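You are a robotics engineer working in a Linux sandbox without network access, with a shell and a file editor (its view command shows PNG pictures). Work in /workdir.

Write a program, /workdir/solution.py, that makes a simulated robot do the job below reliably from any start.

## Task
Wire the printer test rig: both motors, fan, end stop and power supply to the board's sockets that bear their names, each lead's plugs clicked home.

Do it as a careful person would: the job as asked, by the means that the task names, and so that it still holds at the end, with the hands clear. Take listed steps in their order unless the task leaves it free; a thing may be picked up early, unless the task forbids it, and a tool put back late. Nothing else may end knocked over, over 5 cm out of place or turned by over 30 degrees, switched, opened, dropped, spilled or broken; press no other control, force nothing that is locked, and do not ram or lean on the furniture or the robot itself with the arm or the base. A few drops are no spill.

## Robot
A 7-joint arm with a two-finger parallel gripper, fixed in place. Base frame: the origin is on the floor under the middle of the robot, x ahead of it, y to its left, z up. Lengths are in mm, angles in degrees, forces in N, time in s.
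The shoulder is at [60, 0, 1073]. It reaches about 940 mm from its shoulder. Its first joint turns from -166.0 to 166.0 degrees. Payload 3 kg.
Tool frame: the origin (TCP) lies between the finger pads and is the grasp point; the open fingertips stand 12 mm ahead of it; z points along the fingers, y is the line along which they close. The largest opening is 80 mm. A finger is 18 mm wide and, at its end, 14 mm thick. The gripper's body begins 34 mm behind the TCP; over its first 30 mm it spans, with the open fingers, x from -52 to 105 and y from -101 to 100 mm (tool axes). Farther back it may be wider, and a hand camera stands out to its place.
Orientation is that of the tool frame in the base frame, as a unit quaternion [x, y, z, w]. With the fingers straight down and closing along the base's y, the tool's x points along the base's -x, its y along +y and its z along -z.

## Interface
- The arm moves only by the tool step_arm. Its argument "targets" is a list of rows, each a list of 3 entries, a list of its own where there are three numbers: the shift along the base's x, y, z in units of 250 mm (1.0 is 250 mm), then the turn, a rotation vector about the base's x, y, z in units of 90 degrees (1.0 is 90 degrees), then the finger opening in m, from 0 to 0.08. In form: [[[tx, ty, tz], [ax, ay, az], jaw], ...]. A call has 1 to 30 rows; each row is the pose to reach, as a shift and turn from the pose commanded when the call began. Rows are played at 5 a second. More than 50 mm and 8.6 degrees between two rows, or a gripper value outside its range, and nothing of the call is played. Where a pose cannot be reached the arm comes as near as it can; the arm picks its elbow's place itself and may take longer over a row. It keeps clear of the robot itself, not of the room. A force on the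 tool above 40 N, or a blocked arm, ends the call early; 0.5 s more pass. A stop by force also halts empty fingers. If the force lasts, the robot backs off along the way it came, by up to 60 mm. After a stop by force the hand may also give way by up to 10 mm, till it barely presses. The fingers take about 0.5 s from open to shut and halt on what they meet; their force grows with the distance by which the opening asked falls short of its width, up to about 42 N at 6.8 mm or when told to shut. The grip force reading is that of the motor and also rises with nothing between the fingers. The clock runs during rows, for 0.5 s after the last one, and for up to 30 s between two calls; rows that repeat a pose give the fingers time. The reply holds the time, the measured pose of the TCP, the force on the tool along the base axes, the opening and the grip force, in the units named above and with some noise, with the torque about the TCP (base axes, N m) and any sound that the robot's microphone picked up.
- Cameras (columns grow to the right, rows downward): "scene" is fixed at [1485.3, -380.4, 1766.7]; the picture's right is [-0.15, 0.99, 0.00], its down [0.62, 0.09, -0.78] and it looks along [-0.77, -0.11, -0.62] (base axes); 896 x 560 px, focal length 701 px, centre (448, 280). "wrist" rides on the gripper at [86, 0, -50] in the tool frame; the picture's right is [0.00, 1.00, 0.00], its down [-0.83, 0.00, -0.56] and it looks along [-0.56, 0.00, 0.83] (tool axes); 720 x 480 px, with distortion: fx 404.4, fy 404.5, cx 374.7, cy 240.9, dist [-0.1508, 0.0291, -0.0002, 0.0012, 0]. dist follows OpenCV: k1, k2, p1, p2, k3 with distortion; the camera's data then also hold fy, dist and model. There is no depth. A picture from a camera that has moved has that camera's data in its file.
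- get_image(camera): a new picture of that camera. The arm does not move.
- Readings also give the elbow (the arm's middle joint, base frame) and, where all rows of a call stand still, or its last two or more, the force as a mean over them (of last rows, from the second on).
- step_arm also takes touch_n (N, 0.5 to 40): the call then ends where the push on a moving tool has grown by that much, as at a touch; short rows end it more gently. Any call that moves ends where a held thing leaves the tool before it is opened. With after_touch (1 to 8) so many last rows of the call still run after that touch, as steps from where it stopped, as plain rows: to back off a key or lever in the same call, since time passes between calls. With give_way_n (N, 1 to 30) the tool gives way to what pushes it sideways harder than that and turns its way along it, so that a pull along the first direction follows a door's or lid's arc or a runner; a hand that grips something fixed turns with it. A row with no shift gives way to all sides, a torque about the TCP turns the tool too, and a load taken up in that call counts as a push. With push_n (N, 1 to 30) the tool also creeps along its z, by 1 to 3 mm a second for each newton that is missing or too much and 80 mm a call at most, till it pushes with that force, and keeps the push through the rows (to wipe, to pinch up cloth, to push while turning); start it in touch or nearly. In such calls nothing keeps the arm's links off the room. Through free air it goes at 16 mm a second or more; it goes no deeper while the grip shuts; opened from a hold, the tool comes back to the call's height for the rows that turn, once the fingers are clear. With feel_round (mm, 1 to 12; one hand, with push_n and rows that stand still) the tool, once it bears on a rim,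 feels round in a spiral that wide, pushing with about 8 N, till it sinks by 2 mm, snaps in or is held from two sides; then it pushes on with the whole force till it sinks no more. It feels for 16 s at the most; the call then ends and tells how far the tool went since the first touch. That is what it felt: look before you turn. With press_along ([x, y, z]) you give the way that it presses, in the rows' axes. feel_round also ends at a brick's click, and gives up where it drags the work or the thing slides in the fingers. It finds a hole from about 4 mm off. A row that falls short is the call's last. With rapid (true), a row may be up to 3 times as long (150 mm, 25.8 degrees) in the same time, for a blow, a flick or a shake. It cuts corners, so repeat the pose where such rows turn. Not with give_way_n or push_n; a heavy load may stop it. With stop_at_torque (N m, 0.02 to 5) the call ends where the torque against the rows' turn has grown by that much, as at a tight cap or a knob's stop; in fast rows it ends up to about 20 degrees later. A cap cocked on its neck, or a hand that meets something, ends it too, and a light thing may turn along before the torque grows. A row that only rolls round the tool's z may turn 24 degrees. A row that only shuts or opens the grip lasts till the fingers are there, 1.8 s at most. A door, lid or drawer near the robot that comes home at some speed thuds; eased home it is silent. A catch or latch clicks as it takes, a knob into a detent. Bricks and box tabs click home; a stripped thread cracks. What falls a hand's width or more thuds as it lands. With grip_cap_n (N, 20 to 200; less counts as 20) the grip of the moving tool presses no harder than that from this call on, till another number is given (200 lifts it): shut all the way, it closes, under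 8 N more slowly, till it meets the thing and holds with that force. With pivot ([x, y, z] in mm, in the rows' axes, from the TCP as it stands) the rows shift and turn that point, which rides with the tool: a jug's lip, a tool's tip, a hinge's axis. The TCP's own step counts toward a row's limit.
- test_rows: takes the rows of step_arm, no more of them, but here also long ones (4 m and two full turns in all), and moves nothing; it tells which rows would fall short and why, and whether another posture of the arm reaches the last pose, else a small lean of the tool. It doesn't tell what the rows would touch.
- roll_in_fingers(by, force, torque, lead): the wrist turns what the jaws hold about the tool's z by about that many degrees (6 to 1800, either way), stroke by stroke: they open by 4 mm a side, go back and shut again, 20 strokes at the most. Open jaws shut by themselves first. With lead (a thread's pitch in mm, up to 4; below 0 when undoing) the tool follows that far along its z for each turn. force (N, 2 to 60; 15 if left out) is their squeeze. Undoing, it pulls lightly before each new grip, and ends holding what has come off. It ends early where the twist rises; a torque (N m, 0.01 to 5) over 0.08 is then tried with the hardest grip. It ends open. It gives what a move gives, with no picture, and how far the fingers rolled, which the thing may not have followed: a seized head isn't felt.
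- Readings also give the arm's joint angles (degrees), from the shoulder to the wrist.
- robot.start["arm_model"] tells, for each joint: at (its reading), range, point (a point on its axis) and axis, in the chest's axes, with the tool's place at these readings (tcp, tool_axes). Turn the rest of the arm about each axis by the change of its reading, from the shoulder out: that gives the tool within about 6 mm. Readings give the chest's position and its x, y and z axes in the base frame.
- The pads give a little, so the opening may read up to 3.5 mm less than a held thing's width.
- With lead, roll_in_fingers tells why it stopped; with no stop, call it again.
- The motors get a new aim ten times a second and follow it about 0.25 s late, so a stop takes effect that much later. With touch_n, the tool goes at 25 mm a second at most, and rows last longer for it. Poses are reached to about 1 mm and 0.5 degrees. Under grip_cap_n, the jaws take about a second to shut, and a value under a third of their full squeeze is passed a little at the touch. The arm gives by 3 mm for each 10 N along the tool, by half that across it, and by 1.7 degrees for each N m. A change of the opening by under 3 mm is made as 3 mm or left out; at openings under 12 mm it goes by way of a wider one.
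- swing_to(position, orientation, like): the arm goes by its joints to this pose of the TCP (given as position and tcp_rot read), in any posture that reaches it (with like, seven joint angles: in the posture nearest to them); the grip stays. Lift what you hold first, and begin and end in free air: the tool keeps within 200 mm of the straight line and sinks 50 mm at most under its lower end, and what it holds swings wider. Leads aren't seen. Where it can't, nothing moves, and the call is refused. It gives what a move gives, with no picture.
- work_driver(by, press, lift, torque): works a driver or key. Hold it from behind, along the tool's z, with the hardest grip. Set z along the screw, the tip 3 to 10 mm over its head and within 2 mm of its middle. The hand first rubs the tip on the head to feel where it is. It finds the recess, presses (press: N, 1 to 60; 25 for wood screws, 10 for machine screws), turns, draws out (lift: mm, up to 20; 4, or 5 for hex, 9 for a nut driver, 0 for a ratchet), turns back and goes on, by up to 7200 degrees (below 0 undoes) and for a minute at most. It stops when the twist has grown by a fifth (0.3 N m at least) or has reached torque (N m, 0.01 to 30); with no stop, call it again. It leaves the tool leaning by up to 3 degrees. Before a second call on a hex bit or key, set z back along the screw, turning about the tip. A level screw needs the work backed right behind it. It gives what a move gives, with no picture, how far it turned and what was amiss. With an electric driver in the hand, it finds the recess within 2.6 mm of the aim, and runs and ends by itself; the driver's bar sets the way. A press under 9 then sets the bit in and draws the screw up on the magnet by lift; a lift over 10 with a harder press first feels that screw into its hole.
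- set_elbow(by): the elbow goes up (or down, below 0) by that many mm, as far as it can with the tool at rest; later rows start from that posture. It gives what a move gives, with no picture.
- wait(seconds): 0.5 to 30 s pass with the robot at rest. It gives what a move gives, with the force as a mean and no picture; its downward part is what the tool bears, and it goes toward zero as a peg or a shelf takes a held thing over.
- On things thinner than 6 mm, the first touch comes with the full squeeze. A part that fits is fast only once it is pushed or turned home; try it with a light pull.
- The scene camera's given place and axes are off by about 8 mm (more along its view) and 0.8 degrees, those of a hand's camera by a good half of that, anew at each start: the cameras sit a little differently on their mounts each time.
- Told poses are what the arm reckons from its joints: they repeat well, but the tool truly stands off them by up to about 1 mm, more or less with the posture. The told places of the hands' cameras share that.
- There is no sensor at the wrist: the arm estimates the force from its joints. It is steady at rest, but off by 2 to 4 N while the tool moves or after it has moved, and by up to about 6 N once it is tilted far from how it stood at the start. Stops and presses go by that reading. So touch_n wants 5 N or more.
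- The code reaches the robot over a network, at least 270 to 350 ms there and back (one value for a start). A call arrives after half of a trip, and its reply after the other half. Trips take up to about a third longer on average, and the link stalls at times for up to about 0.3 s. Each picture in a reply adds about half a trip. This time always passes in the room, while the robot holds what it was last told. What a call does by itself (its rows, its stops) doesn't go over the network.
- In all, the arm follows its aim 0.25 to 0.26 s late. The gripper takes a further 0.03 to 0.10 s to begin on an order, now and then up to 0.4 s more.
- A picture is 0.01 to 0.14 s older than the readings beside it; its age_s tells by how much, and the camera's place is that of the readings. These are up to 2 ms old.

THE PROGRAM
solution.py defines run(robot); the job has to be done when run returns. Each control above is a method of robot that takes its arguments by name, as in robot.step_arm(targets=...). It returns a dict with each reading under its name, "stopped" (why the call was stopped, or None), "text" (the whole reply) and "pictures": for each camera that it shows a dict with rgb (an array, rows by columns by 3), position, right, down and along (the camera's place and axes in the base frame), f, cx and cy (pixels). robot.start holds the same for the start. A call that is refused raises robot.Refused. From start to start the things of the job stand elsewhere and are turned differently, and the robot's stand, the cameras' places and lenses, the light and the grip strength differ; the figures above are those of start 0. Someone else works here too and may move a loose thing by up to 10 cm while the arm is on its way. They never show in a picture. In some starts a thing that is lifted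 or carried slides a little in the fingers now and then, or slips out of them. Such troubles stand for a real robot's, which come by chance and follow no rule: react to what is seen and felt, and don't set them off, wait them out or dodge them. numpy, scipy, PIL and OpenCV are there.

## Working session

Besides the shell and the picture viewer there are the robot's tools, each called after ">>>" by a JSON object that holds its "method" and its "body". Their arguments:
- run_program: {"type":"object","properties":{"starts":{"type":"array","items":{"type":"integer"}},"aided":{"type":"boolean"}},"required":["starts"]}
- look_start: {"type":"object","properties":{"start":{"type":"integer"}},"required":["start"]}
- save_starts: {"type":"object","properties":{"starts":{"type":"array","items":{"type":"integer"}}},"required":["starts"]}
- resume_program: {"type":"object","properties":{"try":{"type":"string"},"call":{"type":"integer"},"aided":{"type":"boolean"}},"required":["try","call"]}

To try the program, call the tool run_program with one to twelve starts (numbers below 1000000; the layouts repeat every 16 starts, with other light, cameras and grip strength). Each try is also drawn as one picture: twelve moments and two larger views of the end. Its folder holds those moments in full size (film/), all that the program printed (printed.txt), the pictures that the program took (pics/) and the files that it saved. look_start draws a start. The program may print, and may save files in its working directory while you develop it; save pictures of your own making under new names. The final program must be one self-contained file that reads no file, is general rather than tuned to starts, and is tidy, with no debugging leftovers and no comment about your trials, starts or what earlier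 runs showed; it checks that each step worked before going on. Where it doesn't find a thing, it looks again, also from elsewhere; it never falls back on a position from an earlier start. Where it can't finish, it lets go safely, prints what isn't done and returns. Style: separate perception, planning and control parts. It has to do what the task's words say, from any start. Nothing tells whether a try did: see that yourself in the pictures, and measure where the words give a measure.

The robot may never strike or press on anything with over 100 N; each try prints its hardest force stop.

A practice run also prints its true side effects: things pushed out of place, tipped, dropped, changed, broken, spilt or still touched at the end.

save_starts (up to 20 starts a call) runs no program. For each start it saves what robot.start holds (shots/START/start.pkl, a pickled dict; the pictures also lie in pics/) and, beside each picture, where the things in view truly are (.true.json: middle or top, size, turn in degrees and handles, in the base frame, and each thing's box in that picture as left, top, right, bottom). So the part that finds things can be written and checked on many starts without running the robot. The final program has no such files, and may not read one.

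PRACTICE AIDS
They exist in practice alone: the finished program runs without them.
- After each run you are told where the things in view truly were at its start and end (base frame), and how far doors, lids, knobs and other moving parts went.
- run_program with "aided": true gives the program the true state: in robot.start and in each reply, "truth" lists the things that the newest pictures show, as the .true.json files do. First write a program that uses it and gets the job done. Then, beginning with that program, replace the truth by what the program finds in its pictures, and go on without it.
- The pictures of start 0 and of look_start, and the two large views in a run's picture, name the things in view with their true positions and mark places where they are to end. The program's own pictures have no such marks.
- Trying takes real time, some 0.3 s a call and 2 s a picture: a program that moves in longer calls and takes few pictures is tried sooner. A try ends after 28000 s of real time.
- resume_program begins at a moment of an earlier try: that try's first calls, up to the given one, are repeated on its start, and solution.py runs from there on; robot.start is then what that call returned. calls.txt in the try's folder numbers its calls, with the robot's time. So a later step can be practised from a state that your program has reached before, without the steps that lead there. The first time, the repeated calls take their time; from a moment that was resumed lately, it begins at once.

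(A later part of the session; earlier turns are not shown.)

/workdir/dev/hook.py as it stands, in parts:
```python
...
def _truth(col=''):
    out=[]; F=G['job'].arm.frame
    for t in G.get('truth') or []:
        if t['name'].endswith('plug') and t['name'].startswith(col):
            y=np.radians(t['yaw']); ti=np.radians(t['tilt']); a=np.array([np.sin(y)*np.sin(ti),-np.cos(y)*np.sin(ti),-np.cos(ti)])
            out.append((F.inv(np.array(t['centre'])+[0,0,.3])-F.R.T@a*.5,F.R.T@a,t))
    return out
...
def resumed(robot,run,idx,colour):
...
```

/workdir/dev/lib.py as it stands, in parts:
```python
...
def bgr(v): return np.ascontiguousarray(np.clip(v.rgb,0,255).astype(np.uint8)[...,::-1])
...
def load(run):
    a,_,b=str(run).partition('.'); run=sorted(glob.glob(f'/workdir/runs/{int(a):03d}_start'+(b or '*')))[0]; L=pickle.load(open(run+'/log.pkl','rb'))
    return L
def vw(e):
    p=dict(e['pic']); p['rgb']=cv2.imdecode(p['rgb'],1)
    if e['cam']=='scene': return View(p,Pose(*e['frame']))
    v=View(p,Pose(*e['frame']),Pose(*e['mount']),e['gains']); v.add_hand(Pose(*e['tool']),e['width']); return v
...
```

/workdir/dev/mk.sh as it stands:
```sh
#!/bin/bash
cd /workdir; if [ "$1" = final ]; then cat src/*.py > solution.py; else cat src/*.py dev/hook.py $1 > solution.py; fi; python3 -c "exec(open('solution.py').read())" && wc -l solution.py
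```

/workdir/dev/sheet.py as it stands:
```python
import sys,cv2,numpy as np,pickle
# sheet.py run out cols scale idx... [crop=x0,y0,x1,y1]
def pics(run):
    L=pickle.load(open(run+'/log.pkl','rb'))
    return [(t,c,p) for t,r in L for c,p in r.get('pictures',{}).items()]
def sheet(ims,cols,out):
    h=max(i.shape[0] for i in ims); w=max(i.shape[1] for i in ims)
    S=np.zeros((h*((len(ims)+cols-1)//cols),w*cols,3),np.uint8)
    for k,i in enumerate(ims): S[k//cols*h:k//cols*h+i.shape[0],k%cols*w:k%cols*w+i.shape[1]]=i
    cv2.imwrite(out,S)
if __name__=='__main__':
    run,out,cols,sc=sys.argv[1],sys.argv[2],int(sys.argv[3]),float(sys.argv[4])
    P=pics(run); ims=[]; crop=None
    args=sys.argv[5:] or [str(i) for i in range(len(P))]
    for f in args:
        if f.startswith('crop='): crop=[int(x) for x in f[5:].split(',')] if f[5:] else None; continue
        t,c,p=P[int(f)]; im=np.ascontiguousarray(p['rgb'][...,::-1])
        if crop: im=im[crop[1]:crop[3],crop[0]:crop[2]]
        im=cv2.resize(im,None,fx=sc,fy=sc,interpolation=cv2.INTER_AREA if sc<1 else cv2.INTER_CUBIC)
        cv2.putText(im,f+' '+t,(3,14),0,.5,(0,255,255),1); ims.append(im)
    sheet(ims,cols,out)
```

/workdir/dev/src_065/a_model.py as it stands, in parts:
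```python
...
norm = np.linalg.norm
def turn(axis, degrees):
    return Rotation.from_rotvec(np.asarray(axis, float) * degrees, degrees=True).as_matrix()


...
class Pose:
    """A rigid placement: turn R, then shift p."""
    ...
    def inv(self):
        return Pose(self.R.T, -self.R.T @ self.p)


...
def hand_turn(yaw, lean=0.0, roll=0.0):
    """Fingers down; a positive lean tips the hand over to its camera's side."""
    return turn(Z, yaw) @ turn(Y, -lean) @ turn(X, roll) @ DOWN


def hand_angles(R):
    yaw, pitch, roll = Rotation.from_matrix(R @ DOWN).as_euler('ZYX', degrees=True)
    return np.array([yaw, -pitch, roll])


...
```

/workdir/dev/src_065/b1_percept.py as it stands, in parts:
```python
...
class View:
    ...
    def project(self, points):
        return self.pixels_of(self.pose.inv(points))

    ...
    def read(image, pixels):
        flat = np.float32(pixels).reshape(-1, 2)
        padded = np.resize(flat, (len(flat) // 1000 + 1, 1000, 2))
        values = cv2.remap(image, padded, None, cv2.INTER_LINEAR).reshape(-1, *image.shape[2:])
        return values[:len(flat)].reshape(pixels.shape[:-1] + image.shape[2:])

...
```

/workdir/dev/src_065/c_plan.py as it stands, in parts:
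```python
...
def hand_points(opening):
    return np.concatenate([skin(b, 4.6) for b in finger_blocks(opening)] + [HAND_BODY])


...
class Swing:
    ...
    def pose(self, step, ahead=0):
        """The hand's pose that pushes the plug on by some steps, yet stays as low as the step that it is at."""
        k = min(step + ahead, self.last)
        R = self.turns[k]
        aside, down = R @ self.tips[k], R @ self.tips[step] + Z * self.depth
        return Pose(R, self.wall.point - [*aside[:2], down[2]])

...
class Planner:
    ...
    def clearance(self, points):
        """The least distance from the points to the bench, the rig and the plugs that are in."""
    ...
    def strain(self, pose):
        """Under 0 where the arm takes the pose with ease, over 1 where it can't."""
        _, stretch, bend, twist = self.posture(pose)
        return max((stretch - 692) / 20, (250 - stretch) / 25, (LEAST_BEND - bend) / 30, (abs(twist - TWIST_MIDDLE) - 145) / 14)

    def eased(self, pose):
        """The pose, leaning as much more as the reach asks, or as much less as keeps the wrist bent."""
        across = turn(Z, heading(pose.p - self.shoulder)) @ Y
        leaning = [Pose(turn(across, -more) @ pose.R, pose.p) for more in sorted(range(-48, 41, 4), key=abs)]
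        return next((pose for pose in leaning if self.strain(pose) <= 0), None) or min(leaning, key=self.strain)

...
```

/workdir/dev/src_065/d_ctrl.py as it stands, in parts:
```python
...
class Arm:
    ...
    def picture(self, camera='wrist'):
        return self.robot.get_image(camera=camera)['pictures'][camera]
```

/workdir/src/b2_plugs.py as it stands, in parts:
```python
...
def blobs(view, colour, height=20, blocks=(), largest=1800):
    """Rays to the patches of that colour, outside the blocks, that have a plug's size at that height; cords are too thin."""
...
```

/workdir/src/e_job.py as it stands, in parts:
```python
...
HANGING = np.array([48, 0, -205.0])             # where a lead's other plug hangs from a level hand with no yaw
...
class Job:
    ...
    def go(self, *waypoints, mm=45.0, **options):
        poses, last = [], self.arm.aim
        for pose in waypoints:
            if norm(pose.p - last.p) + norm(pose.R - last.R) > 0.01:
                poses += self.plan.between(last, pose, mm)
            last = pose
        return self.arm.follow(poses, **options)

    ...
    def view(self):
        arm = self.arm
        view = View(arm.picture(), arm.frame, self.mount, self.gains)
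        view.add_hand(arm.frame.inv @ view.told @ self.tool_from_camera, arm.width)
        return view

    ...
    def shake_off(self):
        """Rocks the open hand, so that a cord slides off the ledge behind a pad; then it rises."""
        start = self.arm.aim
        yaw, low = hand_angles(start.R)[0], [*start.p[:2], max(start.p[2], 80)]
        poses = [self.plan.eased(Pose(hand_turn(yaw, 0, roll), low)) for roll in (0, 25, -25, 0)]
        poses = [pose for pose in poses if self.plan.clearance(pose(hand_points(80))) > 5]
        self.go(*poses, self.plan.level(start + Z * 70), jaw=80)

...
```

View /workdir/v/a.png

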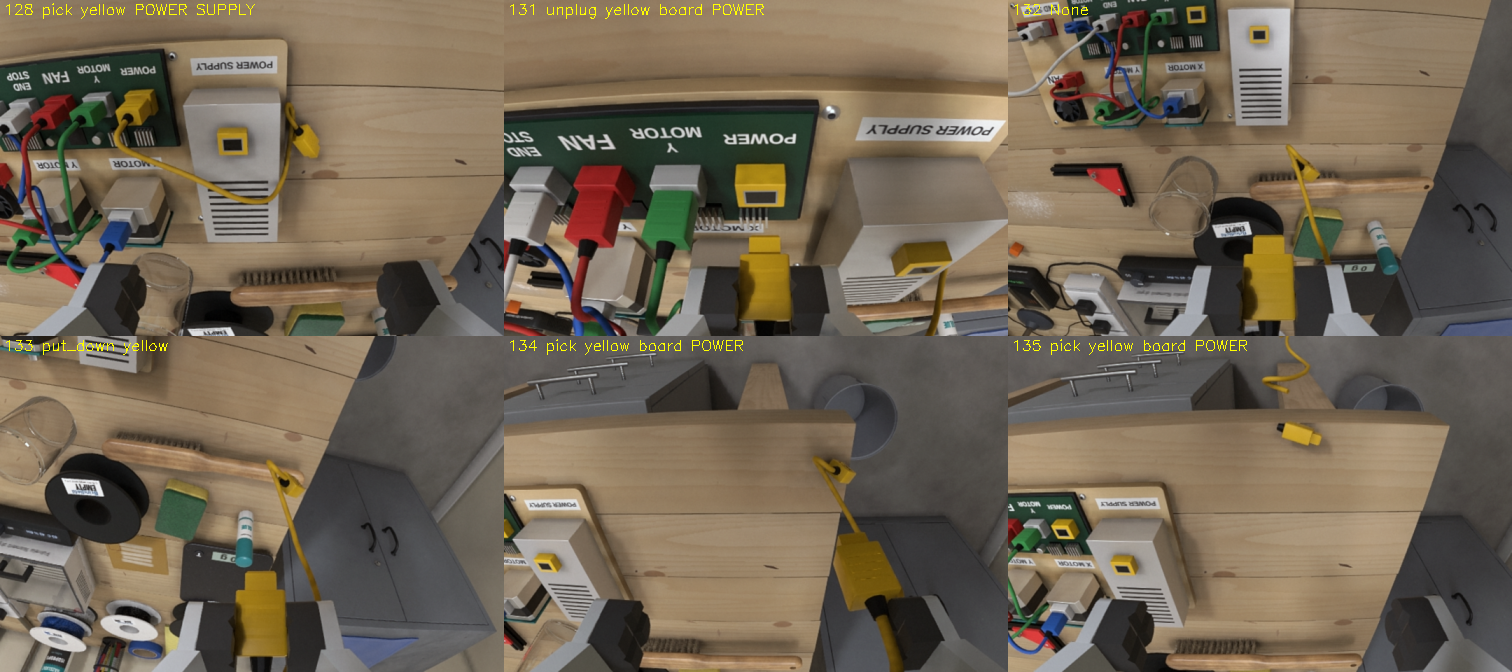

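```bash
cd /workdir; cat > dev/t66.py <<'EOF'
import glob,re
import numpy as np
from collections import Counter,defaultdict
n=defaultdict(list)
for d in sorted(glob.glob('/workdir/runs/04[7-9]_*')+glob.glob('/workdir/runs/05[0-6]_*')+glob.glob('/workdir/runs/06[57]_*')):
    L=open(d+'/printed.txt').read().split('\n'); last=None; step=''
    for l in L:
        m=re.match(r'\[\d+\|\d+\] (\w+ .*)',l)
        if m: step=m[1]; wall=None
        if ' wall ' in l: wall=l.strip()
        m=re.match(r' +#(\d+) held \[ *(-?[\d.]+) +(-?[\d.]+) *\] (-?\d+) sc',l)
        if m:
            a=int(m[4])
            if step.startswith('stand_up') and last and last[0]>50:
                n[last[0]//5*5].append(a<45)
                if a>=45: print(d[-12:],step,last,'->',a,wall)
            last=(a,float(m[2]),float(m[3]))
for k in sorted(n): print(k,len(n[k]),round(np.mean(n[k]),2))
EOF
python3 dev/t66.py
```

```text
/047_start33 stand_up blue X MOTOR (61, -1.2, 11.3) -> 64 wall ([-1.0, -118.0, 24.0], 39, 6.0, 10)
/047_start38 stand_up red FAN (85, 4.8, 5.5) -> 48 wall ([63.0, -94.0, 24.0], 42, 6.0, 17)
/047_start38 stand_up blue X MOTOR (88, 5.0, 9.8) -> 63 wall ([-1.0, -118.0, 24.0], 42, 3.6, 18)
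/047_start38 stand_up blue X MOTOR (63, -10.1, 17.2) -> 86 wall ([-1.0, -118.0, 24.0], 40, 3.2, 12)
/047_start41 stand_up blue board X MOTOR (92, 3.6, 6.7) -> 52 wall ([-1.0, -118.0, 24.0], 42, 6.0, 20)
/047_start41 stand_up white board END STOP (91, 2.5, 6.8) -> 55 wall ([-1.0, -118.0, 24.0], 42, 5.2, 21)
/047_start45 stand_up blue board X MOTOR (90, 3.1, 7.1) -> 91 wall ([-1.0, -118.0, 24.0], 42, 6.0, 20)
/047_start45 stand_up blue board X MOTOR (91, 3.8, 6.7) -> 92 wall ([-1.0, -118.0, 24.0], 42, 5.5, 21)
/047_start45 stand_up blue board X MOTOR (92, 4.0, 6.6) -> 91 wall ([-1.0, -118.0, 24.0], 42, 4.5, 21)
/047_start45 stand_up white board END STOP (91, 3.7, 6.7) -> 96 wall ([-1.0, -118.0, 24.0], 42, 6.0, 20)
/047_start45 stand_up white board END STOP (96, 4.7, 6.4) -> 96 wall ([-1.0, -118.0, 24.0], 42, 6.0, 22)
/047_start45 stand_up white board END STOP (96, 4.7, 6.4) -> 96 wall ([-1.0, -118.0, 24.0], 42, 5.1, 22)
/047_start47 stand_up green board Y MOTOR (92, 2.7, 6.5) -> 47 wall ([83.0, -28.0, 60.0], 42, 5.1, 21)
/047_start47 stand_up white board END STOP (92, 3.9, 6.5) -> 50 wall ([-1.0, -118.0, 24.0], 42, 6.0, 21)
/048_start49 stand_up yellow board POWER (90, 5.4, 6.3) -> 92 wall ([-1.0, -118.0, 24.0], 42, 6.0, 18)
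/048_start49 stand_up white board END STOP (93, 3.4, 5.4) -> 50 wall ([-1.0, -118.0, 24.0], 42, 5.0, 19)
/048_start50 stand_up white board END STOP (92, 3.0, 7.2) -> 55 wall ([-1.0, -118.0, 24.0], 42, 5.9, 21)
/048_start60 stand_up red FAN (92, 3.2, 6.9) -> 45 wall ([63.0, -94.0, 24.0], 42, 5.9, 19)
/048_start60 stand_up yellow board POWER (92, 3.8, 6.4) -> 45 wall ([-1.0, -118.0, 24.0], 42, 6.0, 20)
/048_start60 stand_up blue board X MOTOR (91, 3.0, 7.1) -> 49 wall ([-1.0, -118.0, 24.0], 42, 5.7, 21)
/048_start60 stand_up white board END STOP (103, 2.7, 7.7) -> 65 wall ([-1.0, -118.0, 24.0], 42, 5.2, 24)
/049_start77 stand_up blue board X MOTOR (91, 3.0, 7.1) -> 45 wall ([-1.0, -118.0, 24.0], 42, 5.9, 20)
/049_start77 stand_up white END STOP (89, 2.8, 6.2) -> 48 wall ([-1.0, -118.0, 24.0], 42, 5.2, 19)
/049_start79 stand_up white board END STOP (92, 3.2, 6.6) -> 54 wall ([-1.0, -118.0, 24.0], 42, 5.6, 21)
/049_start96 stand_up yellow board POWER (92, 3.2, 6.5) -> 47 wall ([-1.0, -118.0, 24.0], 42, 5.7, 20)
/050_start84 stand_up red FAN (78, 4.0, 5.7) -> 45 wall ([63.0, -94.0, 24.0], 42, 6.0, 15)
/050_start90 stand_up white board END STOP (92, 2.8, 6.0) -> 49 wall ([-1.0, -118.0, 24.0], 42, 5.0, 20)
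/051_start82 stand_up white board END STOP (92, 3.4, 6.7) -> 51 wall ([-1.0, -118.0, 24.0], 42, 5.9, 21)
052_start129 stand_up white board END STOP (93, 2.3, 6.4) -> 53 wall ([-1.0, -118.0, 24.0], 42, 4.7, 19)
052_start130 stand_up white board END STOP (91, 2.4, 6.6) -> 56 wall ([-1.0, -118.0, 24.0], 42, 4.9, 20)
052_start130 stand_up white board END STOP (56, -1.1, 7.9) -> 56 wall ([-1.0, -118.0, 24.0], 34, 3.6, 12)
052_start131 stand_up blue X MOTOR (99, 2.6, 9.6) -> 99 wall ([-1.0, -118.0, 24.0], 42, 6.0, 20)
052_start135 stand_up green Y MOTOR (87, 5.1, 6.8) -> 51 wall ([83.0, -28.0, 60.0], 42, 5.4, 18)
054_start137 stand_up red FAN (81, 3.6, 5.5) -> 46 wall ([63.0, -94.0, 24.0], 36, 5.6, 16)
056_start147 stand_up blue X MOTOR (92, 4.3, 7.7) -> 100 wall ([56.0, 164.0, 41.0], 42, 6.0, 18)
056_start147 stand_up blue X MOTOR (98, 4.0, 5.1) -> 81 wall ([56.0, 164.0, 41.0], 42, 5.2, 22)
056_start147 stand_up white board END STOP (92, 2.9, 6.5) -> 56 wall ([-1.0, -118.0, 24.0], 42, 5.3, 20)
065_start300 stand_up white board END STOP (92, 4.2, 5.8) -> 49 wall ([-1.0, -118.0, 24.0], 42, 6.0, 21)
065_start376 stand_up green board Y MOTOR (91, 2.1, 6.6) -> 53 wall ([83.0, -28.0, 60.0], 42, 4.6, 21)
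067_start403 stand_up yellow POWER SUPPLY (105, 2.1, 4.9) -> 105 wall ([56.0, 164.0, 41.0], 42, 3.2, 22)
067_start403 stand_up yellow POWER SUPPLY (105, 2.0, 5.1) -> 105 wall ([56.0, 164.0, 41.0], 42, 3.2, 22)
067_start403 stand_up yellow POWER SUPPLY (105, 2.1, 5.0) -> 105 wall ([56.0, 164.0, 41.0], 42, 3.2, 22)
067_start405 stand_up green board Y MOTOR (89, 2.8, 6.3) -> 46 wall ([83.0, -28.0, 60.0], 42, 5.2, 20)
067_start405 stand_up blue X MOTOR (91, 3.7, 7.0) -> 45 wall ([56.0, 164.0, 41.0], 42, 6.0, 20)
50 21 1.0
55 20 0.95
60 22 0.91
65 17 1.0
70 22 1.0
75 59 0.98
80 152 0.99
85 114 0.96
90 324 0.92
95 25 0.84
100 9 0.89
105 6 0.5
```

```bash
cd /workdir; cat > dev/t67.py <<'EOF'
import glob,re,sys
from collections import Counter
n=Counter(); runs=0; per=[]
for d in sorted(glob.glob('/workdir/runs/05[1-6]_*')+glob.glob('/workdir/runs/06[57]_*')):
    txt=open(d+'/printed.txt').read()
    if 'rig [' not in txt: continue
    runs+=1; step=''; seen=set(); k=0
    for l in txt.split('\n'):
        m=re.match(r'\[\d+\|\d+\] (\w+) (\w+) ?(.*)',l)
        if m: step=m
        m=re.match(r'(.* lead): (.*)',l)
        if m:
            k+=1
            if m[1] not in seen: seen.add(m[1]); n[step[2],step[1],step[3],re.sub(r'\d+','',m[2])[:50]]+=1
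    per.append((k,'All ten' in txt))
print(runs,per)
for k,v in sorted(n.items()): print(v,k)
EOF
python3 dev/t67.py
```

```text
43 [(0, True), (2, True), (1, True), (3, True), (0, True), (2, True), (1, True), (0, True), (27, False), (3, True), (0, True), (4, True), (0, True), (0, True), (0, True), (27, False), (0, True), (2, True), (5, True), (1, True), (0, True), (27, False), (0, True), (1, True), (26, True), (3, True), (0, True), (1, True), (1, True), (2, True), (0, True), (3, True), (27, False), (2, True), (0, True), (8, True), (1, True), (6, True), (26, False), (2, True), (0, True), (0, True), (0, True)]
1 ('blue', 'insert', 'board X MOTOR', 'stopped in row : the held thing left the tool; the')
1 ('blue', 'pick', 'board X MOTOR', 'no plug can be gripped where it lies')
1 ('blue', 'pick', 'board X MOTOR', 'the plug has slid in the fingers')
1 ('blue', 'stand_up', 'X MOTOR', 'stopped in row : the held thing left the tool; the')
1 ('blue', 'stand_up', 'X MOTOR', 'the plug can not be stood up as it is held')
1 ('blue', 'stand_up', 'board X MOTOR', 'stopped in row : the held thing left the tool; the')
1 ('blue', 'stand_up', 'board X MOTOR', 'the plug can not be stood up as it is held')
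1 ('green', 'pick', 'Y MOTOR', 'no plug can be gripped where it lies')
1 ('green', 'pick', 'Y MOTOR', 'the fingers did not close squarely on the plug')
1 ('green', 'pick', 'board Y MOTOR', 'the plug is not in the hand')
1 ('green', 'stand_up', 'Y MOTOR', 'stopped in row : the held thing left the tool; the')
1 ('green', 'stand_up', 'board Y MOTOR', 'stopped in row : the held thing left the tool; the')
1 ('red', 'insert', 'board FAN', 'stopped in row : the held thing left the tool; the')
1 ('red', 'pick', 'FAN', 'no plug can be gripped where it lies')
1 ('red', 'pick', 'FAN', 'the plug has slid in the fingers')
3 ('red', 'pick', 'board FAN', 'something is in the way of the fingers')
1 ('red', 'pick', 'board FAN', 'the plug has moved')
1 ('red', 'shed', '', 'it has come out of END STOP')
1 ('red', 'shed', '', 'it has come out of Y MOTOR')
1 ('red', 'shed', '', 'it has come out of board X MOTOR')
2 ('red', 'stand_up', 'board FAN', 'the plug can not go in as it is held')
1 ('white', 'insert', 'board END STOP', 'the plug did not click home')
1 ('white', 'pick', 'END STOP', 'something is in the way of the fingers')
3 ('white', 'pick', 'END STOP', 'the plug has moved')
2 ('white', 'stand_up', 'END STOP', 'stopped in row : the held thing left the tool; the')
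2 ('white', 'stand_up', 'END STOP', 'the plug can not be stood up as it is held')
3 ('yellow', 'insert', 'POWER SUPPLY', 'the plug did not click home')
1 ('yellow', 'put_down', '', 'stopped in row : the held thing left the tool; the')
2 ('yellow', 'stand_up', 'POWER SUPPLY', 'stopped in row : the held thing left the tool; the')
```

```bash
cd /workdir/dev; cat > t68.py <<'EOF'
from lib import *
import re
for d in sorted(glob.glob('/workdir/runs/067_*')+glob.glob('/workdir/runs/065_*')+glob.glob('/workdir/runs/05[46]_*')):
    try: L=pickle.load(open(d+'/log.pkl','rb'))
    except Exception: continue
    txt=open(d+'/printed.txt').read(); out=[]
    if 'rig [' not in txt: continue
    for m in re.finditer(r'#(\d+) hanging (None|\[.*\])',txt):
        i=int(m[1]); e=L[i]; steps=re.findall(r'\[\d+\|\d+\] \w+ (\w+)',txt[:m.start()]); col=steps[-1]
        v=vw(e); F=Pose(*e['frame']); T=Pose(*e['tool']); exp=T.p+turn(Z,hand_angles(T.R)[0])@HANGING
        tr=[F.inv(t['centre']) for t in e['truth'] if t['name'].startswith(col) and t['name'].endswith('plug') and norm(F.inv(t['centre'])-T.p)>30]
        res=[]
        for lg in (460,1800):
            rays=blobs(v,col,exp[2],largest=lg); pl=v.pose.p+rays*(exp[2]-v.pose.p[2])/rays[:,2:]; res.append(min([norm(p-exp) for p in pl]+[999]))
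        drop=T.p[2]-tr[0][2] if tr else -1
        if res[0]>=100 or drop<170: out.append(f"#{i}{col[0]} {res[0]:.0f}/{res[1]:.0f} drop {drop:.0f};")
    print(d[-12:],*out)
EOF
python3 t68.py; cd ..; sed -n '/^\[231|438/,/^\[560/p' runs/067_start400/printed.txt | sed -E 's/ +/ /g' | cut -c1-150 | grep -v "mouth\|probes\|took" | head -120
```

```text
054_start136
054_start137
054_start138 #88y 999/999 drop 220;
054_start139 #72y 999/30 drop 233;
056_start140 #68y 109/54 drop 230;
056_start141 #78y 135/42 drop 226;
056_start142 #52r 199/28 drop 192; #69y 999/999 drop 214; #92y 145/11 drop 195;
056_start143
056_start144 #156r 93/39 drop 138; #166y 122/16 drop 228; #218r 139/14 drop 151;
056_start147 #35b 999/999 drop 196; #89y 999/27 drop 230;
056_start151
065_start145 #67y 999/999 drop 212;
065_start300 #66y 999/23 drop 232;
065_start305 #66y 999/999 drop 217;
065_start338
065_start340
065_start348 #71y 999/27 drop 233; #108w 49/49 drop 93; #111w 75/64 drop 81;
065_start351
065_start376
067_start400 #49r 770/54 drop 188; #56r 150/150 drop 20; #57r 999/999 drop 16; #63r 999/38 drop 157; #65r 150/38 drop 131; #66r 999/49 drop 127; #79r 114/25 drop 164; #82r 156/37 drop 134; #106g 84/64 drop 120; #121g 125/55 drop 122; #122g 999/999 drop 116; #128g 142/41 drop 162; #148y 113/14 drop 224;
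067_start401 #68y 999/999 drop 212;
067_start402
067_start403 #75y 999/40 drop 229; #126y 12/12 drop 148; #132y 111/53 drop 150; #133y 999/45 drop 146;
067_start404
067_start405
067_start406
067_start407
[231|438] stand_up red board FAN
 wall ([56.0, 164.0, 41.0], 42, 6.0, 20)
 swing 1/5/11/28 3/6/11/27 7/4/8/27 10/3/7/27 13/2/6/27 16/2/5/28 18/2/6/27 20/2/6/28
 #48 held [-7.7 13.4] 5 sc 0.69@5 0.49@81 w 10 exp [-6.2 10.9] 3 true [-8.2 13.7] [9, 9]
fan lead: the plug can not go in as it is held
[244|464] put_down red 
 #49 hanging None
[254|489] pick red board FAN
 #52 plug [ 9.5 268.9 7.3] dir -129 dip -1 roll 87 sc 0.92 err [ 2.3 -0.4 -0.4] 89
 #52 plug [ 54.1 318.4 4.8] dir 29 dip -1 roll 1 sc 0.89 err [ 1.1 -0.7 0.1] 1
 grasp [51.4 -0. 0. ] [ 11.4 271.2 13.5] open 24 w 11.0 cost 13.7 others 455
 grasp [-151. -0. 0.] [ 51.5 316.9 13. ] open 28 w 16.0 cost 1.7 others 354
 #54 held [2.4 7.4] 91 sc 0.51 w 15 exp [2.8 8.4] 90 true [0.9 8.2] [90, 90]
[268|516] stand_up red board FAN
 wall ([56.0, 164.0, 41.0], 42, 5.4, 19)
 swing 2/4/8/30 2/7/13/29 3/10/17/30 10/4/8/20 13/3/7/19 16/3/8/20 19/2/6/19
 #55 held [-5.4 10. ] 20 sc 0.66@20 0.30@91 w 15 exp [-3.8 8.6] 15 true [-6.1 10.9] [23, 19]
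 #56 hanging None
fan lead: its other plug does not hang free
[282|547] put_down red 
 #57 hanging None
[292|569] pick red board FAN
 #60 plug [-18.7 261.4 5.5] dir -179 dip 0 roll 4 sc 0.96 err [ 1.5 -0.4 0.9] 0
 #60 plug [ 11.5 265.8 12.3] dir 83 dip 37 roll 66 sc 0.81 err [ 0.8 -1.4 -0.7] 31
 grasp [ 1.4 -0. 0. ] [-15.7 261.5 13. ] open 29 w 16.0 cost 1.6 others 577
 grasp [-27.4 8. 16. ] [ 8.8 261.7 23.2] open 40 w 16.0 cost 12.3 others 895
 #62 held [5.3 7.3] 91 sc 0.64 w 15 exp [3.6 8. ] 89 true [5.5 8.2] [90, 90]
[306|596] stand_up red board FAN
 wall ([56.0, 164.0, 41.0], 42, 6.0, 20)
 #63 hanging None
 swing 2/4/7/30 3/6/11/30 4/8/15/31 7/8/14/30 11/6/12/30 14/5/10/30 18/4/7/30 19/4/8/31 20/4/8/30
 #64 held [-2.4 9.7] 15 sc 0.69@15 0.30@91 w 15 exp [-1.5 9.9] 15 true [-3.3 10.7] [27, 15]
 #65 hanging None
fan lead: its other plug does not hang free
[325|635] put_down red 
 #66 hanging None
[335|658] draw_clear red 
 #69 plug [ -7. 280.1 9.4] dir -63 dip -2 roll 53 sc 0.90 err [-0.8 0.3 0.7] 177
 #69 plug [ 71.8 302.7 6.8] dir -93 dip 0 roll 2 sc 0.80 err [1.4 0.8 0.1] 179
[345|678] pick red board FAN
 #72 plug [ 5.7 287.7 9.1] dir -84 dip -3 roll 44 sc 0.91 err [0.1 0.1 0.4] 174
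 #72 plug [ 81.9 302.3 4.5] dir -86 dip -1 roll 1 sc 0.81 err [ 2.2 1.1 -1.2] 178
 grasp [ 95.9 -0. -16. ] [ 1.9 290.3 21.1] open 33 w 11.0 cost 15.9 others 141
 grasp [94.2 -0. 0. ] [ 81.7 305.3 13. ] open 28 w 16.0 cost 1.7 others 41
fan lead: the plug has moved
[357|700] pick red board FAN
 #76 plug [ 2.6 283.6 8. ] dir -66 dip -3 roll 86 sc 0.91 err [0.3 0.9 0.3] 156
 #76 plug [106.8 309.5 11.2] dir -97 dip -19 roll 71 sc 0.87 err [ 0.7 0.4 -0.3] 128
 grasp [114.1 -10. 0. ] [ 0.9 287.4 14.4] open 24 w 11.0 cost 5.9 others 176
 grasp [ 93.2 -10. -0. ] [107.1 313.4 16.4] open 31 w 11.0 cost 13.5 others 258
 #78 held [3.5 7.5] 83 sc 0.62 w 10 exp [2.9 7.8] 82 true [2.8 8. ] [65, 96]
[371|730] stand_up red board FAN
 wall ([56.0, 164.0, 41.0], 42, 6.0, 21)
 #79 hanging None
 swing 1/5/8/26 1/7/13/27 3/9/15/27 7/6/9/19 11/5/7/19 14/4/7/20 17/3/7/19 20/3/7/20 21/3/7/19
 #80 held [-7.4 10.9] 14 sc 0.61@14 0.30@83 w 10 exp [-4.2 8. ] 3 true [-8.9 10.9] [9, 9]
[387|759] stand_up red board FAN
 wall ([56.0, 164.0, 41.0], 16, 6.0, 3)
 swing 1/6/10/37 3/6/10/37
 #81 held [-8.9 10.6] 0 sc 0.58@-0 0.59@-0 w 10 exp [-8.8 10.2] 3 true [-10.5 10.4] [9, 9]
 #82 hanging None
[398|789] insert red board FAN
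 #83 held [-7.4 9.6] -2 sc 0.52 w 10 exp [-8.9 10.6] 0 true [-8.4 10.6] [0, -1]
 [402] [ 1.3 9.2 56.1] F [-1.7 -1. -0.2] w 10.0 37.0 pop
 push 6.5/7 5.8/10 4.6/12 4.5/12 4.1/14 3.8/14 1.1/11 1.1/11 True grip 37.3
[417|824] check red 
[417|824] shed red 
 state Y MOTOR empty
Y motor lead: it has come out of Y MOTOR
[434|859] pick red FAN
 #89 none; truth [array([-0.2, 1.7, 36.2]), array([-49.2, -28.1, 12.8])]
 #92 plug [-47.8 -28. 13.1] dir -129 dip 7 roll 81 sc 0.93 err [1.4 0.1 0.3] 49
 grasp [31.4 8. -8. ] [-48.1 -25.2 24.5] open 32 w 11.0 cost 15.2 others 398
 #94 held [9.1 9.7] 89 sc 0.61 w 10 exp [ 3. 11.8] 90 true [ 8.5 11.3] [103, 74]
[453|900] stand_up red FAN
 wall ([63.0, -94.0, 24.0], 42, 6.0, 19)
 swing 2/4/7/28 4/5/10/28 6/6/9/27 9/5/9/27 12/5/8/28 15/5/8/27 18/4/8/28 19/4/6/28
 #95 held [-2.6 15.7] 23 sc 0.63@23 0.53@108 w 10 exp [-0.6 13. ] 15 true [-3.2 16.4] [21, 21]
[466|923] insert red FAN
 #96 held [-3. 16.2] 23 sc 0.67 w 10 exp [-2.6 15.7] 23 true [-3.3 16.4] [23, 23]
 push 5.3/5 4.9/9 3.8/11 3.5/13 2.9/15 2.6/12 2.6/13 -0.1/12 -0.1/12 True grip 27.7
[485|957] unplug green board Y MOTOR
 [487] [-5.2 33.4 57.2] F [-2.5 0.3 1. ] w 20.0 0.1 stopped in row 7: the force on the tool changed by as much as was aske 
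 [492] [-5.4 33.8 66.3] F [-1. 0.7 -0.5] w 15.2 31.7 pop
 #97 held [-1.9 8.8] 27 sc 0.46@21 0.42@21 0.60@27 0.42@75 w 15 exp [-2.8 8.2] 17 true [-0.7 8. ] [18, 16]
[493|974] insert green board Y MOTOR
 #98 held [-2.2 8.3] 20 sc 0.58 w 15 exp [-1.9 8.8] 27 true [-0.9 8.4] [37, 17]
 push 5.8/6 5.6/12 5.4/14 5.2/14 5.2/14 3.3/12 3.3/14 -0.2/7 -0.1/10 True grip 31.6
[512|1010] pick green Y MOTOR
 #101 none; truth [array([-1.7, 34.2, 35.2]), array([71.1, 0.6, 19.8])]
 #104 plug [71. 1.2 22.3] dir 171 dip 13 roll 84 sc 0.73 err [-0.1 0.6 2.5] 80
 grasp None
Y motor lead: no plug can be gripped where it lies
[528|1051] unplug green board Y MOTOR
 [533] [-5.5 32.6 66.9] F [-2.2 0.9 -1.5] w 15.2 29.7 pop
 #105 held [-0.5 6.9] 20 sc 0.72 w 15 exp [-2.4 7.6] 21 true [-1.2 7.2] [23, 19]
 #106 hanging [71.9 37.6 0. ]
[538|1077] insert green Y MOTOR
 #107 held [0. 6.3] 20 sc 0.50 w 15 exp [-0.5 6.9] 20 true [-0.8 7.8] [21, 19]
 push 6.0/8 5.6/11 5.5/13 5.5/13 4.4/13 3.9/12 3.9/13 0.2/10 0.2/11 True grip 29.7
[558|1112] pick green board Y MOTOR
 #110 none; truth [array([ 81.9, -37.8, 70.2]), array([103.6, -94.6, 17.6])]
 #113 none; truth [array([ 81.9, -37.8, 70.2]), array([103.6, -94.6, 17.6])]
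 #116 none; truth [array([ 81.9, -37.8, 70.2]), array([103.6, -94.6, 17.6])]
 #119 none; truth [array([ 81.9, -37.8, 70.2]), array([103.6, -94.6, 17.6])]
Y motor lead: no loose plug was found
[586|1156] unplug green Y MOTOR
 [591] [ 78. -37.9 101.4] F [-1.6 0.6 0.3] w 15.2 30.0 pop
 #120 held [-0.9 6.7] 14 sc 0.78 w 15 exp [-3.2 7.8] 17 true [-1.7 7. ] [20, 14]
 #121 hanging None
Y motor lead: its other plug does not hang free
[595|1177] put_down green 
 #122 hanging None
[605|1201] pick green board Y MOTOR
 #125 plug [-15.4 360.9 8. ] dir -111 dip 0 roll 84 sc 0.92 err [ 1.8 0.3 -0.6] 1
 #125 plug [ 70.8 348.9 7.4] dir -63 dip -1 roll 21 sc 0.92 err [ 0.1 0.4 -0.3] 177
 grasp [58.9 -0. 0. ] [-14.3 363.7 14.3] open 27 w 11.0 cost 22.5 others 518
 grasp [117.4 -0. 0. ] [ 69.4 351.6 13.6] open 35 w 16.0 cost 12.7 others 807
 #127 held [3.8 7.4] 90 sc 0.30 w 17 exp [3.8 7.4] 90 true [2. 7.8] [90, 90]
[619|1231] stand_up green board Y MOTOR
```

```bash
cd /workdir; cat > dev/x19.py <<'EOF'
def _run(robot):
    job=resumed(robot,'067_start403',133,'yellow'); arm=job.arm; arm.jaw=31.4
    def snap(): job.view(); arm.picture('scene'); print(len(LOG)-2,arm.pose.p,hand_angles(arm.pose.R),[t[0] for t in _truth('yellow')])
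    snap()
    job.go(arm.aim + arm.aim.R[:, 2] * -25, mm=12); snap()
    job.go(job.plan.eased(arm.aim + Z * 25), mm=30); snap()
    job.shake_off(); snap()
EOF
dev/mk.sh dev/x19.py
```

```text
2174 solution.py
```

>>> {"method": "resume_program", "body": {"try": "067_start403", "call": 730, "aided": true}}

```text
start 403: the program ran to its end; ended at 1454 s after 13 calls; force stops 0; side effects: rig yellow lead a is still touched; rig yellow lead is still touched; picture: runs/068_start403/film.png
truly, at the start (base frame, mm): green motor lead middle [831.0, 220.0, 883.0]; green plug middle [758.0, 245.0, 885.0], turned -91.0 degrees; green plug middle [757.0, 197.0, 885.0], turned -91.0 degrees; red fan lead middle [720.0, 156.0, 883.0]; red plug middle [646.0, 174.0, 885.0], turned -85.0 degrees; red plug middle [650.0, 126.0, 885.0], turned -85.0 degrees; yellow power lead middle [747.0, -349.0, 883.0]; yellow plug middle [676.0, -318.0, 885.0], turned -97.0 degrees; yellow plug middle [673.0, -366.0, 885.0], turned -96.0 degrees; white switch lead middle [805.0, -394.0, 884.0]; white plug middle [728.0, -386.0, 886.0], turned -78.0 degrees; white plug middle [739.0, -434.0, 885.0], turned -76.0 degrees; blue motor lead middle [689.0, -555.0, 883.0]; blue plug middle [616.0, -533.0, 885.0], turned -89.0 degrees; blue plug middle [617.0, -581.0, 885.0], turned -89.0 degrees
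truly, at the end (base frame, mm): green motor lead middle [726.0, -97.0, 954.0]; green plug middle [663.0, -73.0, 915.0], turned -89.0 degrees; green plug middle [746.0, -142.0, 950.0], turned 91.0 degrees; red fan lead middle [717.0, -143.0, 948.0]; red plug middle [725.0, -209.0, 914.0], turned -90.0 degrees; red plug middle [663.0, -104.0, 915.0], turned -91.0 degrees; yellow power lead middle [692.0, 211.0, 959.0]; yellow plug middle [645.0, 190.0, 997.0], turned -75.0 degrees; yellow plug middle [714.0, 208.0, 892.0], turned 90.0 degrees; white switch lead middle [680.0, -192.0, 979.0]; white plug middle [664.0, -138.0, 915.0], turned -90.0 degrees; white plug middle [664.0, -233.0, 915.0], turned 90.0 degrees; blue motor lead middle [703.0, -119.0, 949.0]; blue plug middle [746.0, -63.0, 950.0], turned -91.0 degrees; blue plug middle [663.0, -172.0, 915.0], turned -91.0 degrees; wire brush middle [890.0, 140.0, 900.0], turned -87.0 degrees
truly, parts that move: frame corner screw turns from 0 (shut) to 1440 (open) degrees: 0 at the start, 0 to 0 on the way, 0 at the end
                                                                                                                                                                                                                                                                                                                                                                                                                                                                                                                                                                                                                                                                                                                                                                                                                                                                                                                                                                                                                                                                                                                                                                                                                                                                                                                                                       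                                                                                                                                                                                                                                                                                                                                                                                                                                                                                                                                                                                                                                                                                                                                                                                                                                                                                                                                                                                                                                                                                                                                                                                                                                           .
```

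```bash
cd /workdir/dev; head -5 ../runs/068_start403/printed.txt | cut -c1-200; cat > sc.py <<'EOF'
# sc.py run cols idx... : wrist pictures, scene crops round the hand
from lib import *
L=load(sys.argv[1]); cols=int(sys.argv[2]); ims=[]
for a in sys.argv[3:]:
    e=L[int(a)]; v=vw(e); im=bgr(v)
    if e['cam']=='scene':
        c=v.project(np.array(e['tool'][1])).astype(int); im=cv2.resize(cv2.getRectSubPix(im,(150,100),(float(c[0]),float(c[1]))),(720,480),interpolation=cv2.INTER_CUBIC)
    im=cv2.resize(im,None,fx=.52,fy=.52,interpolation=cv2.INTER_AREA); cv2.putText(im,f"{a}",(3,14),0,.5,(0,255,255)); ims.append(im)
sheet(ims,cols,'/workdir/v/a.png')
EOF
python3 sc.py 068.403 4 1 3 5 7 2 4 6 8; python3 sc.py 068.403 4 0 2 4 6 1 3 5 7
```

```text
0 [-13.8 260.8  22. ] [ 14.2 -30.   -0.4] [array([-17.7, 261.5,  15.5])]
2 [ -2.  263.6  43.3] [ 14.2 -30.   -0.3] [array([  1.2, 269.3,  17.6])]
4 [ -2.3 263.9  67.6] [ 14.2 -29.8  -0.3] [array([ -1.8, 267.4,  42.6])]
6 [ -1.9 263.5 138.2] [14.5  0.3  0.2] [array([-16.7, 294.3, 116.6]), array([ 53.8, 312.1,  11.3])]
cpu 1 
```

View /workdir/v/a.png

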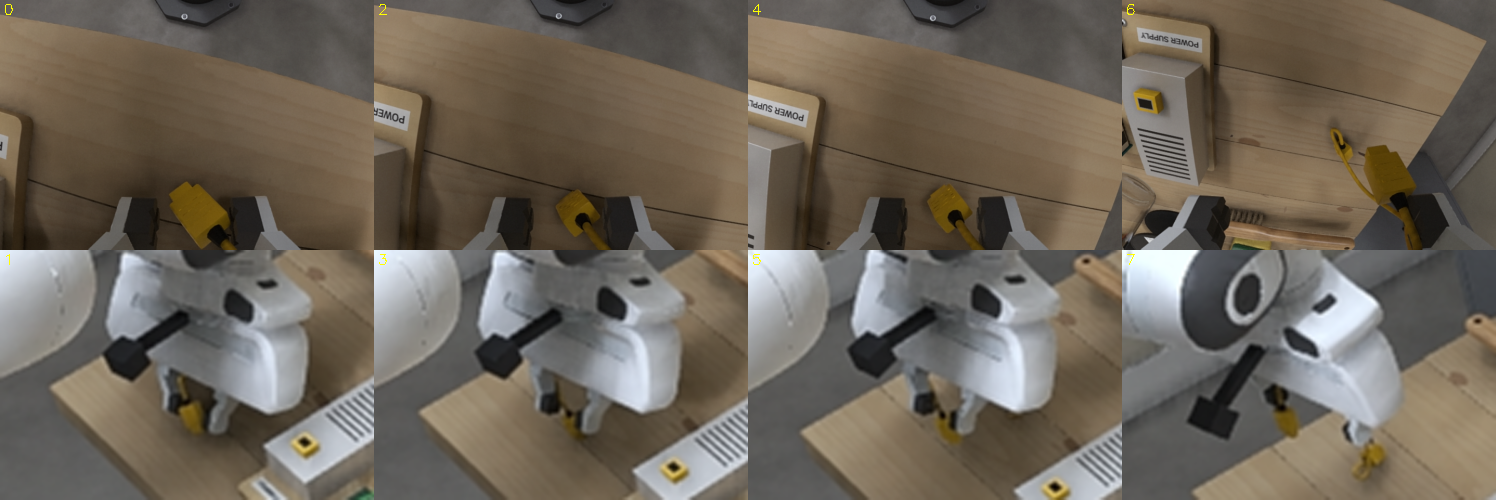

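```bash
cd /workdir; cat > dev/x19.py <<'EOF'
def _run(robot):
    job=resumed(robot,'067_start403',133,'yellow'); arm=job.arm; arm.jaw=31.4
    def snap(): job.view(); arm.picture('scene'); print(len(LOG)-2,arm.pose.p,hand_angles(arm.pose.R),[t[0] for t in _truth('yellow')])
    job.go(arm.aim + arm.aim.R[:, 2] * -25, mm=12)
    job.go(job.plan.eased(arm.aim + Z * 25), mm=30)
    job.shake_off(); snap()
    p=np.array([20,280,100.])
    for ang in [(14,0,45),(14,0,-45),(14,-50,0),(14,40,0)]:
        pose=Pose(hand_turn(*ang),p); print(job.plan.strain(pose),job.plan.clearance(pose(hand_points(80))))
        job.go(job.plan.eased(pose),rest=3); snap()
    job.go(Pose(hand_turn(14),p+Z*40)); snap()
EOF
dev/mk.sh dev/x19.py
```

```text
2178 solution.py
```

>>> {"method": "resume_program", "body": {"try": "067_start403", "call": 730, "aided": true}}

```text
start 403: the program ran to its end; ended at 1470 s after 22 calls; force stops 0; side effects: none; picture: runs/069_start403/film.png
truly, at the start (base frame, mm): green motor lead middle [831.0, 220.0, 883.0]; green plug middle [758.0, 245.0, 885.0], turned -91.0 degrees; green plug middle [757.0, 197.0, 885.0], turned -91.0 degrees; red fan lead middle [720.0, 156.0, 883.0]; red plug middle [646.0, 174.0, 885.0], turned -85.0 degrees; red plug middle [650.0, 126.0, 885.0], turned -85.0 degrees; yellow power lead middle [747.0, -349.0, 883.0]; yellow plug middle [676.0, -318.0, 885.0], turned -97.0 degrees; yellow plug middle [673.0, -366.0, 885.0], turned -96.0 degrees; white switch lead middle [805.0, -394.0, 884.0]; white plug middle [728.0, -386.0, 886.0], turned -78.0 degrees; white plug middle [739.0, -434.0, 885.0], turned -76.0 degrees; blue motor lead middle [689.0, -555.0, 883.0]; blue plug middle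 [616.0, -533.0, 885.0], turned -89.0 degrees; blue plug middle [617.0, -581.0, 885.0], turned -89.0 degrees
truly, at the end (base frame, mm): green motor lead middle [726.0, -97.0, 954.0]; green plug middle [663.0, -73.0, 915.0], turned -89.0 degrees; green plug middle [746.0, -142.0, 950.0], turned 91.0 degrees; red fan lead middle [717.0, -143.0, 948.0]; red plug middle [725.0, -209.0, 914.0], turned -90.0 degrees; red plug middle [663.0, -104.0, 915.0], turned -91.0 degrees; yellow power lead middle [665.0, 243.0, 890.0]; yellow plug middle [607.0, 211.0, 890.0], turned -83.0 degrees; yellow plug middle [711.0, 216.0, 885.0], turned 102.0 degrees; white switch lead middle [680.0, -192.0, 979.0]; white plug middle [664.0, -138.0, 915.0], turned -90.0 degrees; white plug middle [664.0, -233.0, 915.0], turned 90.0 degrees; blue motor lead middle [703.0, -119.0, 949.0]; blue plug middle [746.0, -63.0, 950.0], turned -91.0 degrees; blue plug middle [663.0, -172.0, 915.0], turned -91.0 degrees; wire brush middle [890.0, 140.0, 900.0], turned -87.0 degrees
                                                                                                                                                                                                                                                                                                                                                                                                                                                                                                                                                                                                                                                                                                                                                                                                                                                                                                                                                                                                                                                                                                                                                                                                                                                                                                                                                                                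                                                                                                                                                                                                                                                                                                                                                                                                                                                                                                                                                                                                                                                                                                                                                                                                                                                                                                                                                                                                                                                                                                                                                                                                                  .
```

```bash
cd /workdir/dev; head -12 ../runs/069_start403/printed.txt | cut -c1-200; python3 sc.py 069.403 4 2 4 6 8 3 5 7 9
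```

```text
0 [ -2.2 264.2 137.8] [14.3  0.3  0.2] [array([-16.7, 293.3, 116.6]), array([ 54.8, 311. ,  11.3])]
-1.8559191540762086 18.262743499408355
2 [ 20.1 279.6  99.4] [14.1 -0.  45.2] [array([  4.3, 297.3, 106.6]), array([ 54.8, 309.2,  11.4])]
-1.9436589520093552 30.0
4 [ 20.2 279.6  99.2] [ 14.    0.  -44.7] [array([ 23.2, 292.3,  49.6]), array([ 47.8, 321. ,   7.3])]
3.200806678442626 30.0
6 [ 19.7 279.5  99.8] [ 14.4 -30.1   0.7] [array([-54.3, 315.5,   9.3]), array([ 48.8, 320. ,   4.2])]
0.7395490911679978 30.0
8 [ 19.8 279.7  99.3] [14.5 24.  -0.1] [array([-54.3, 315.5,   9.3]), array([ 48.8, 320. ,   4.2])]
10 [ 19.4 279.6 139.5] [14.2 -0.3  0.2] [array([-54.3, 315.5,   9.3]), array([ 48.8, 320. ,   4.2])]
cpu 1 
                                                                                                                                                                                                        
```

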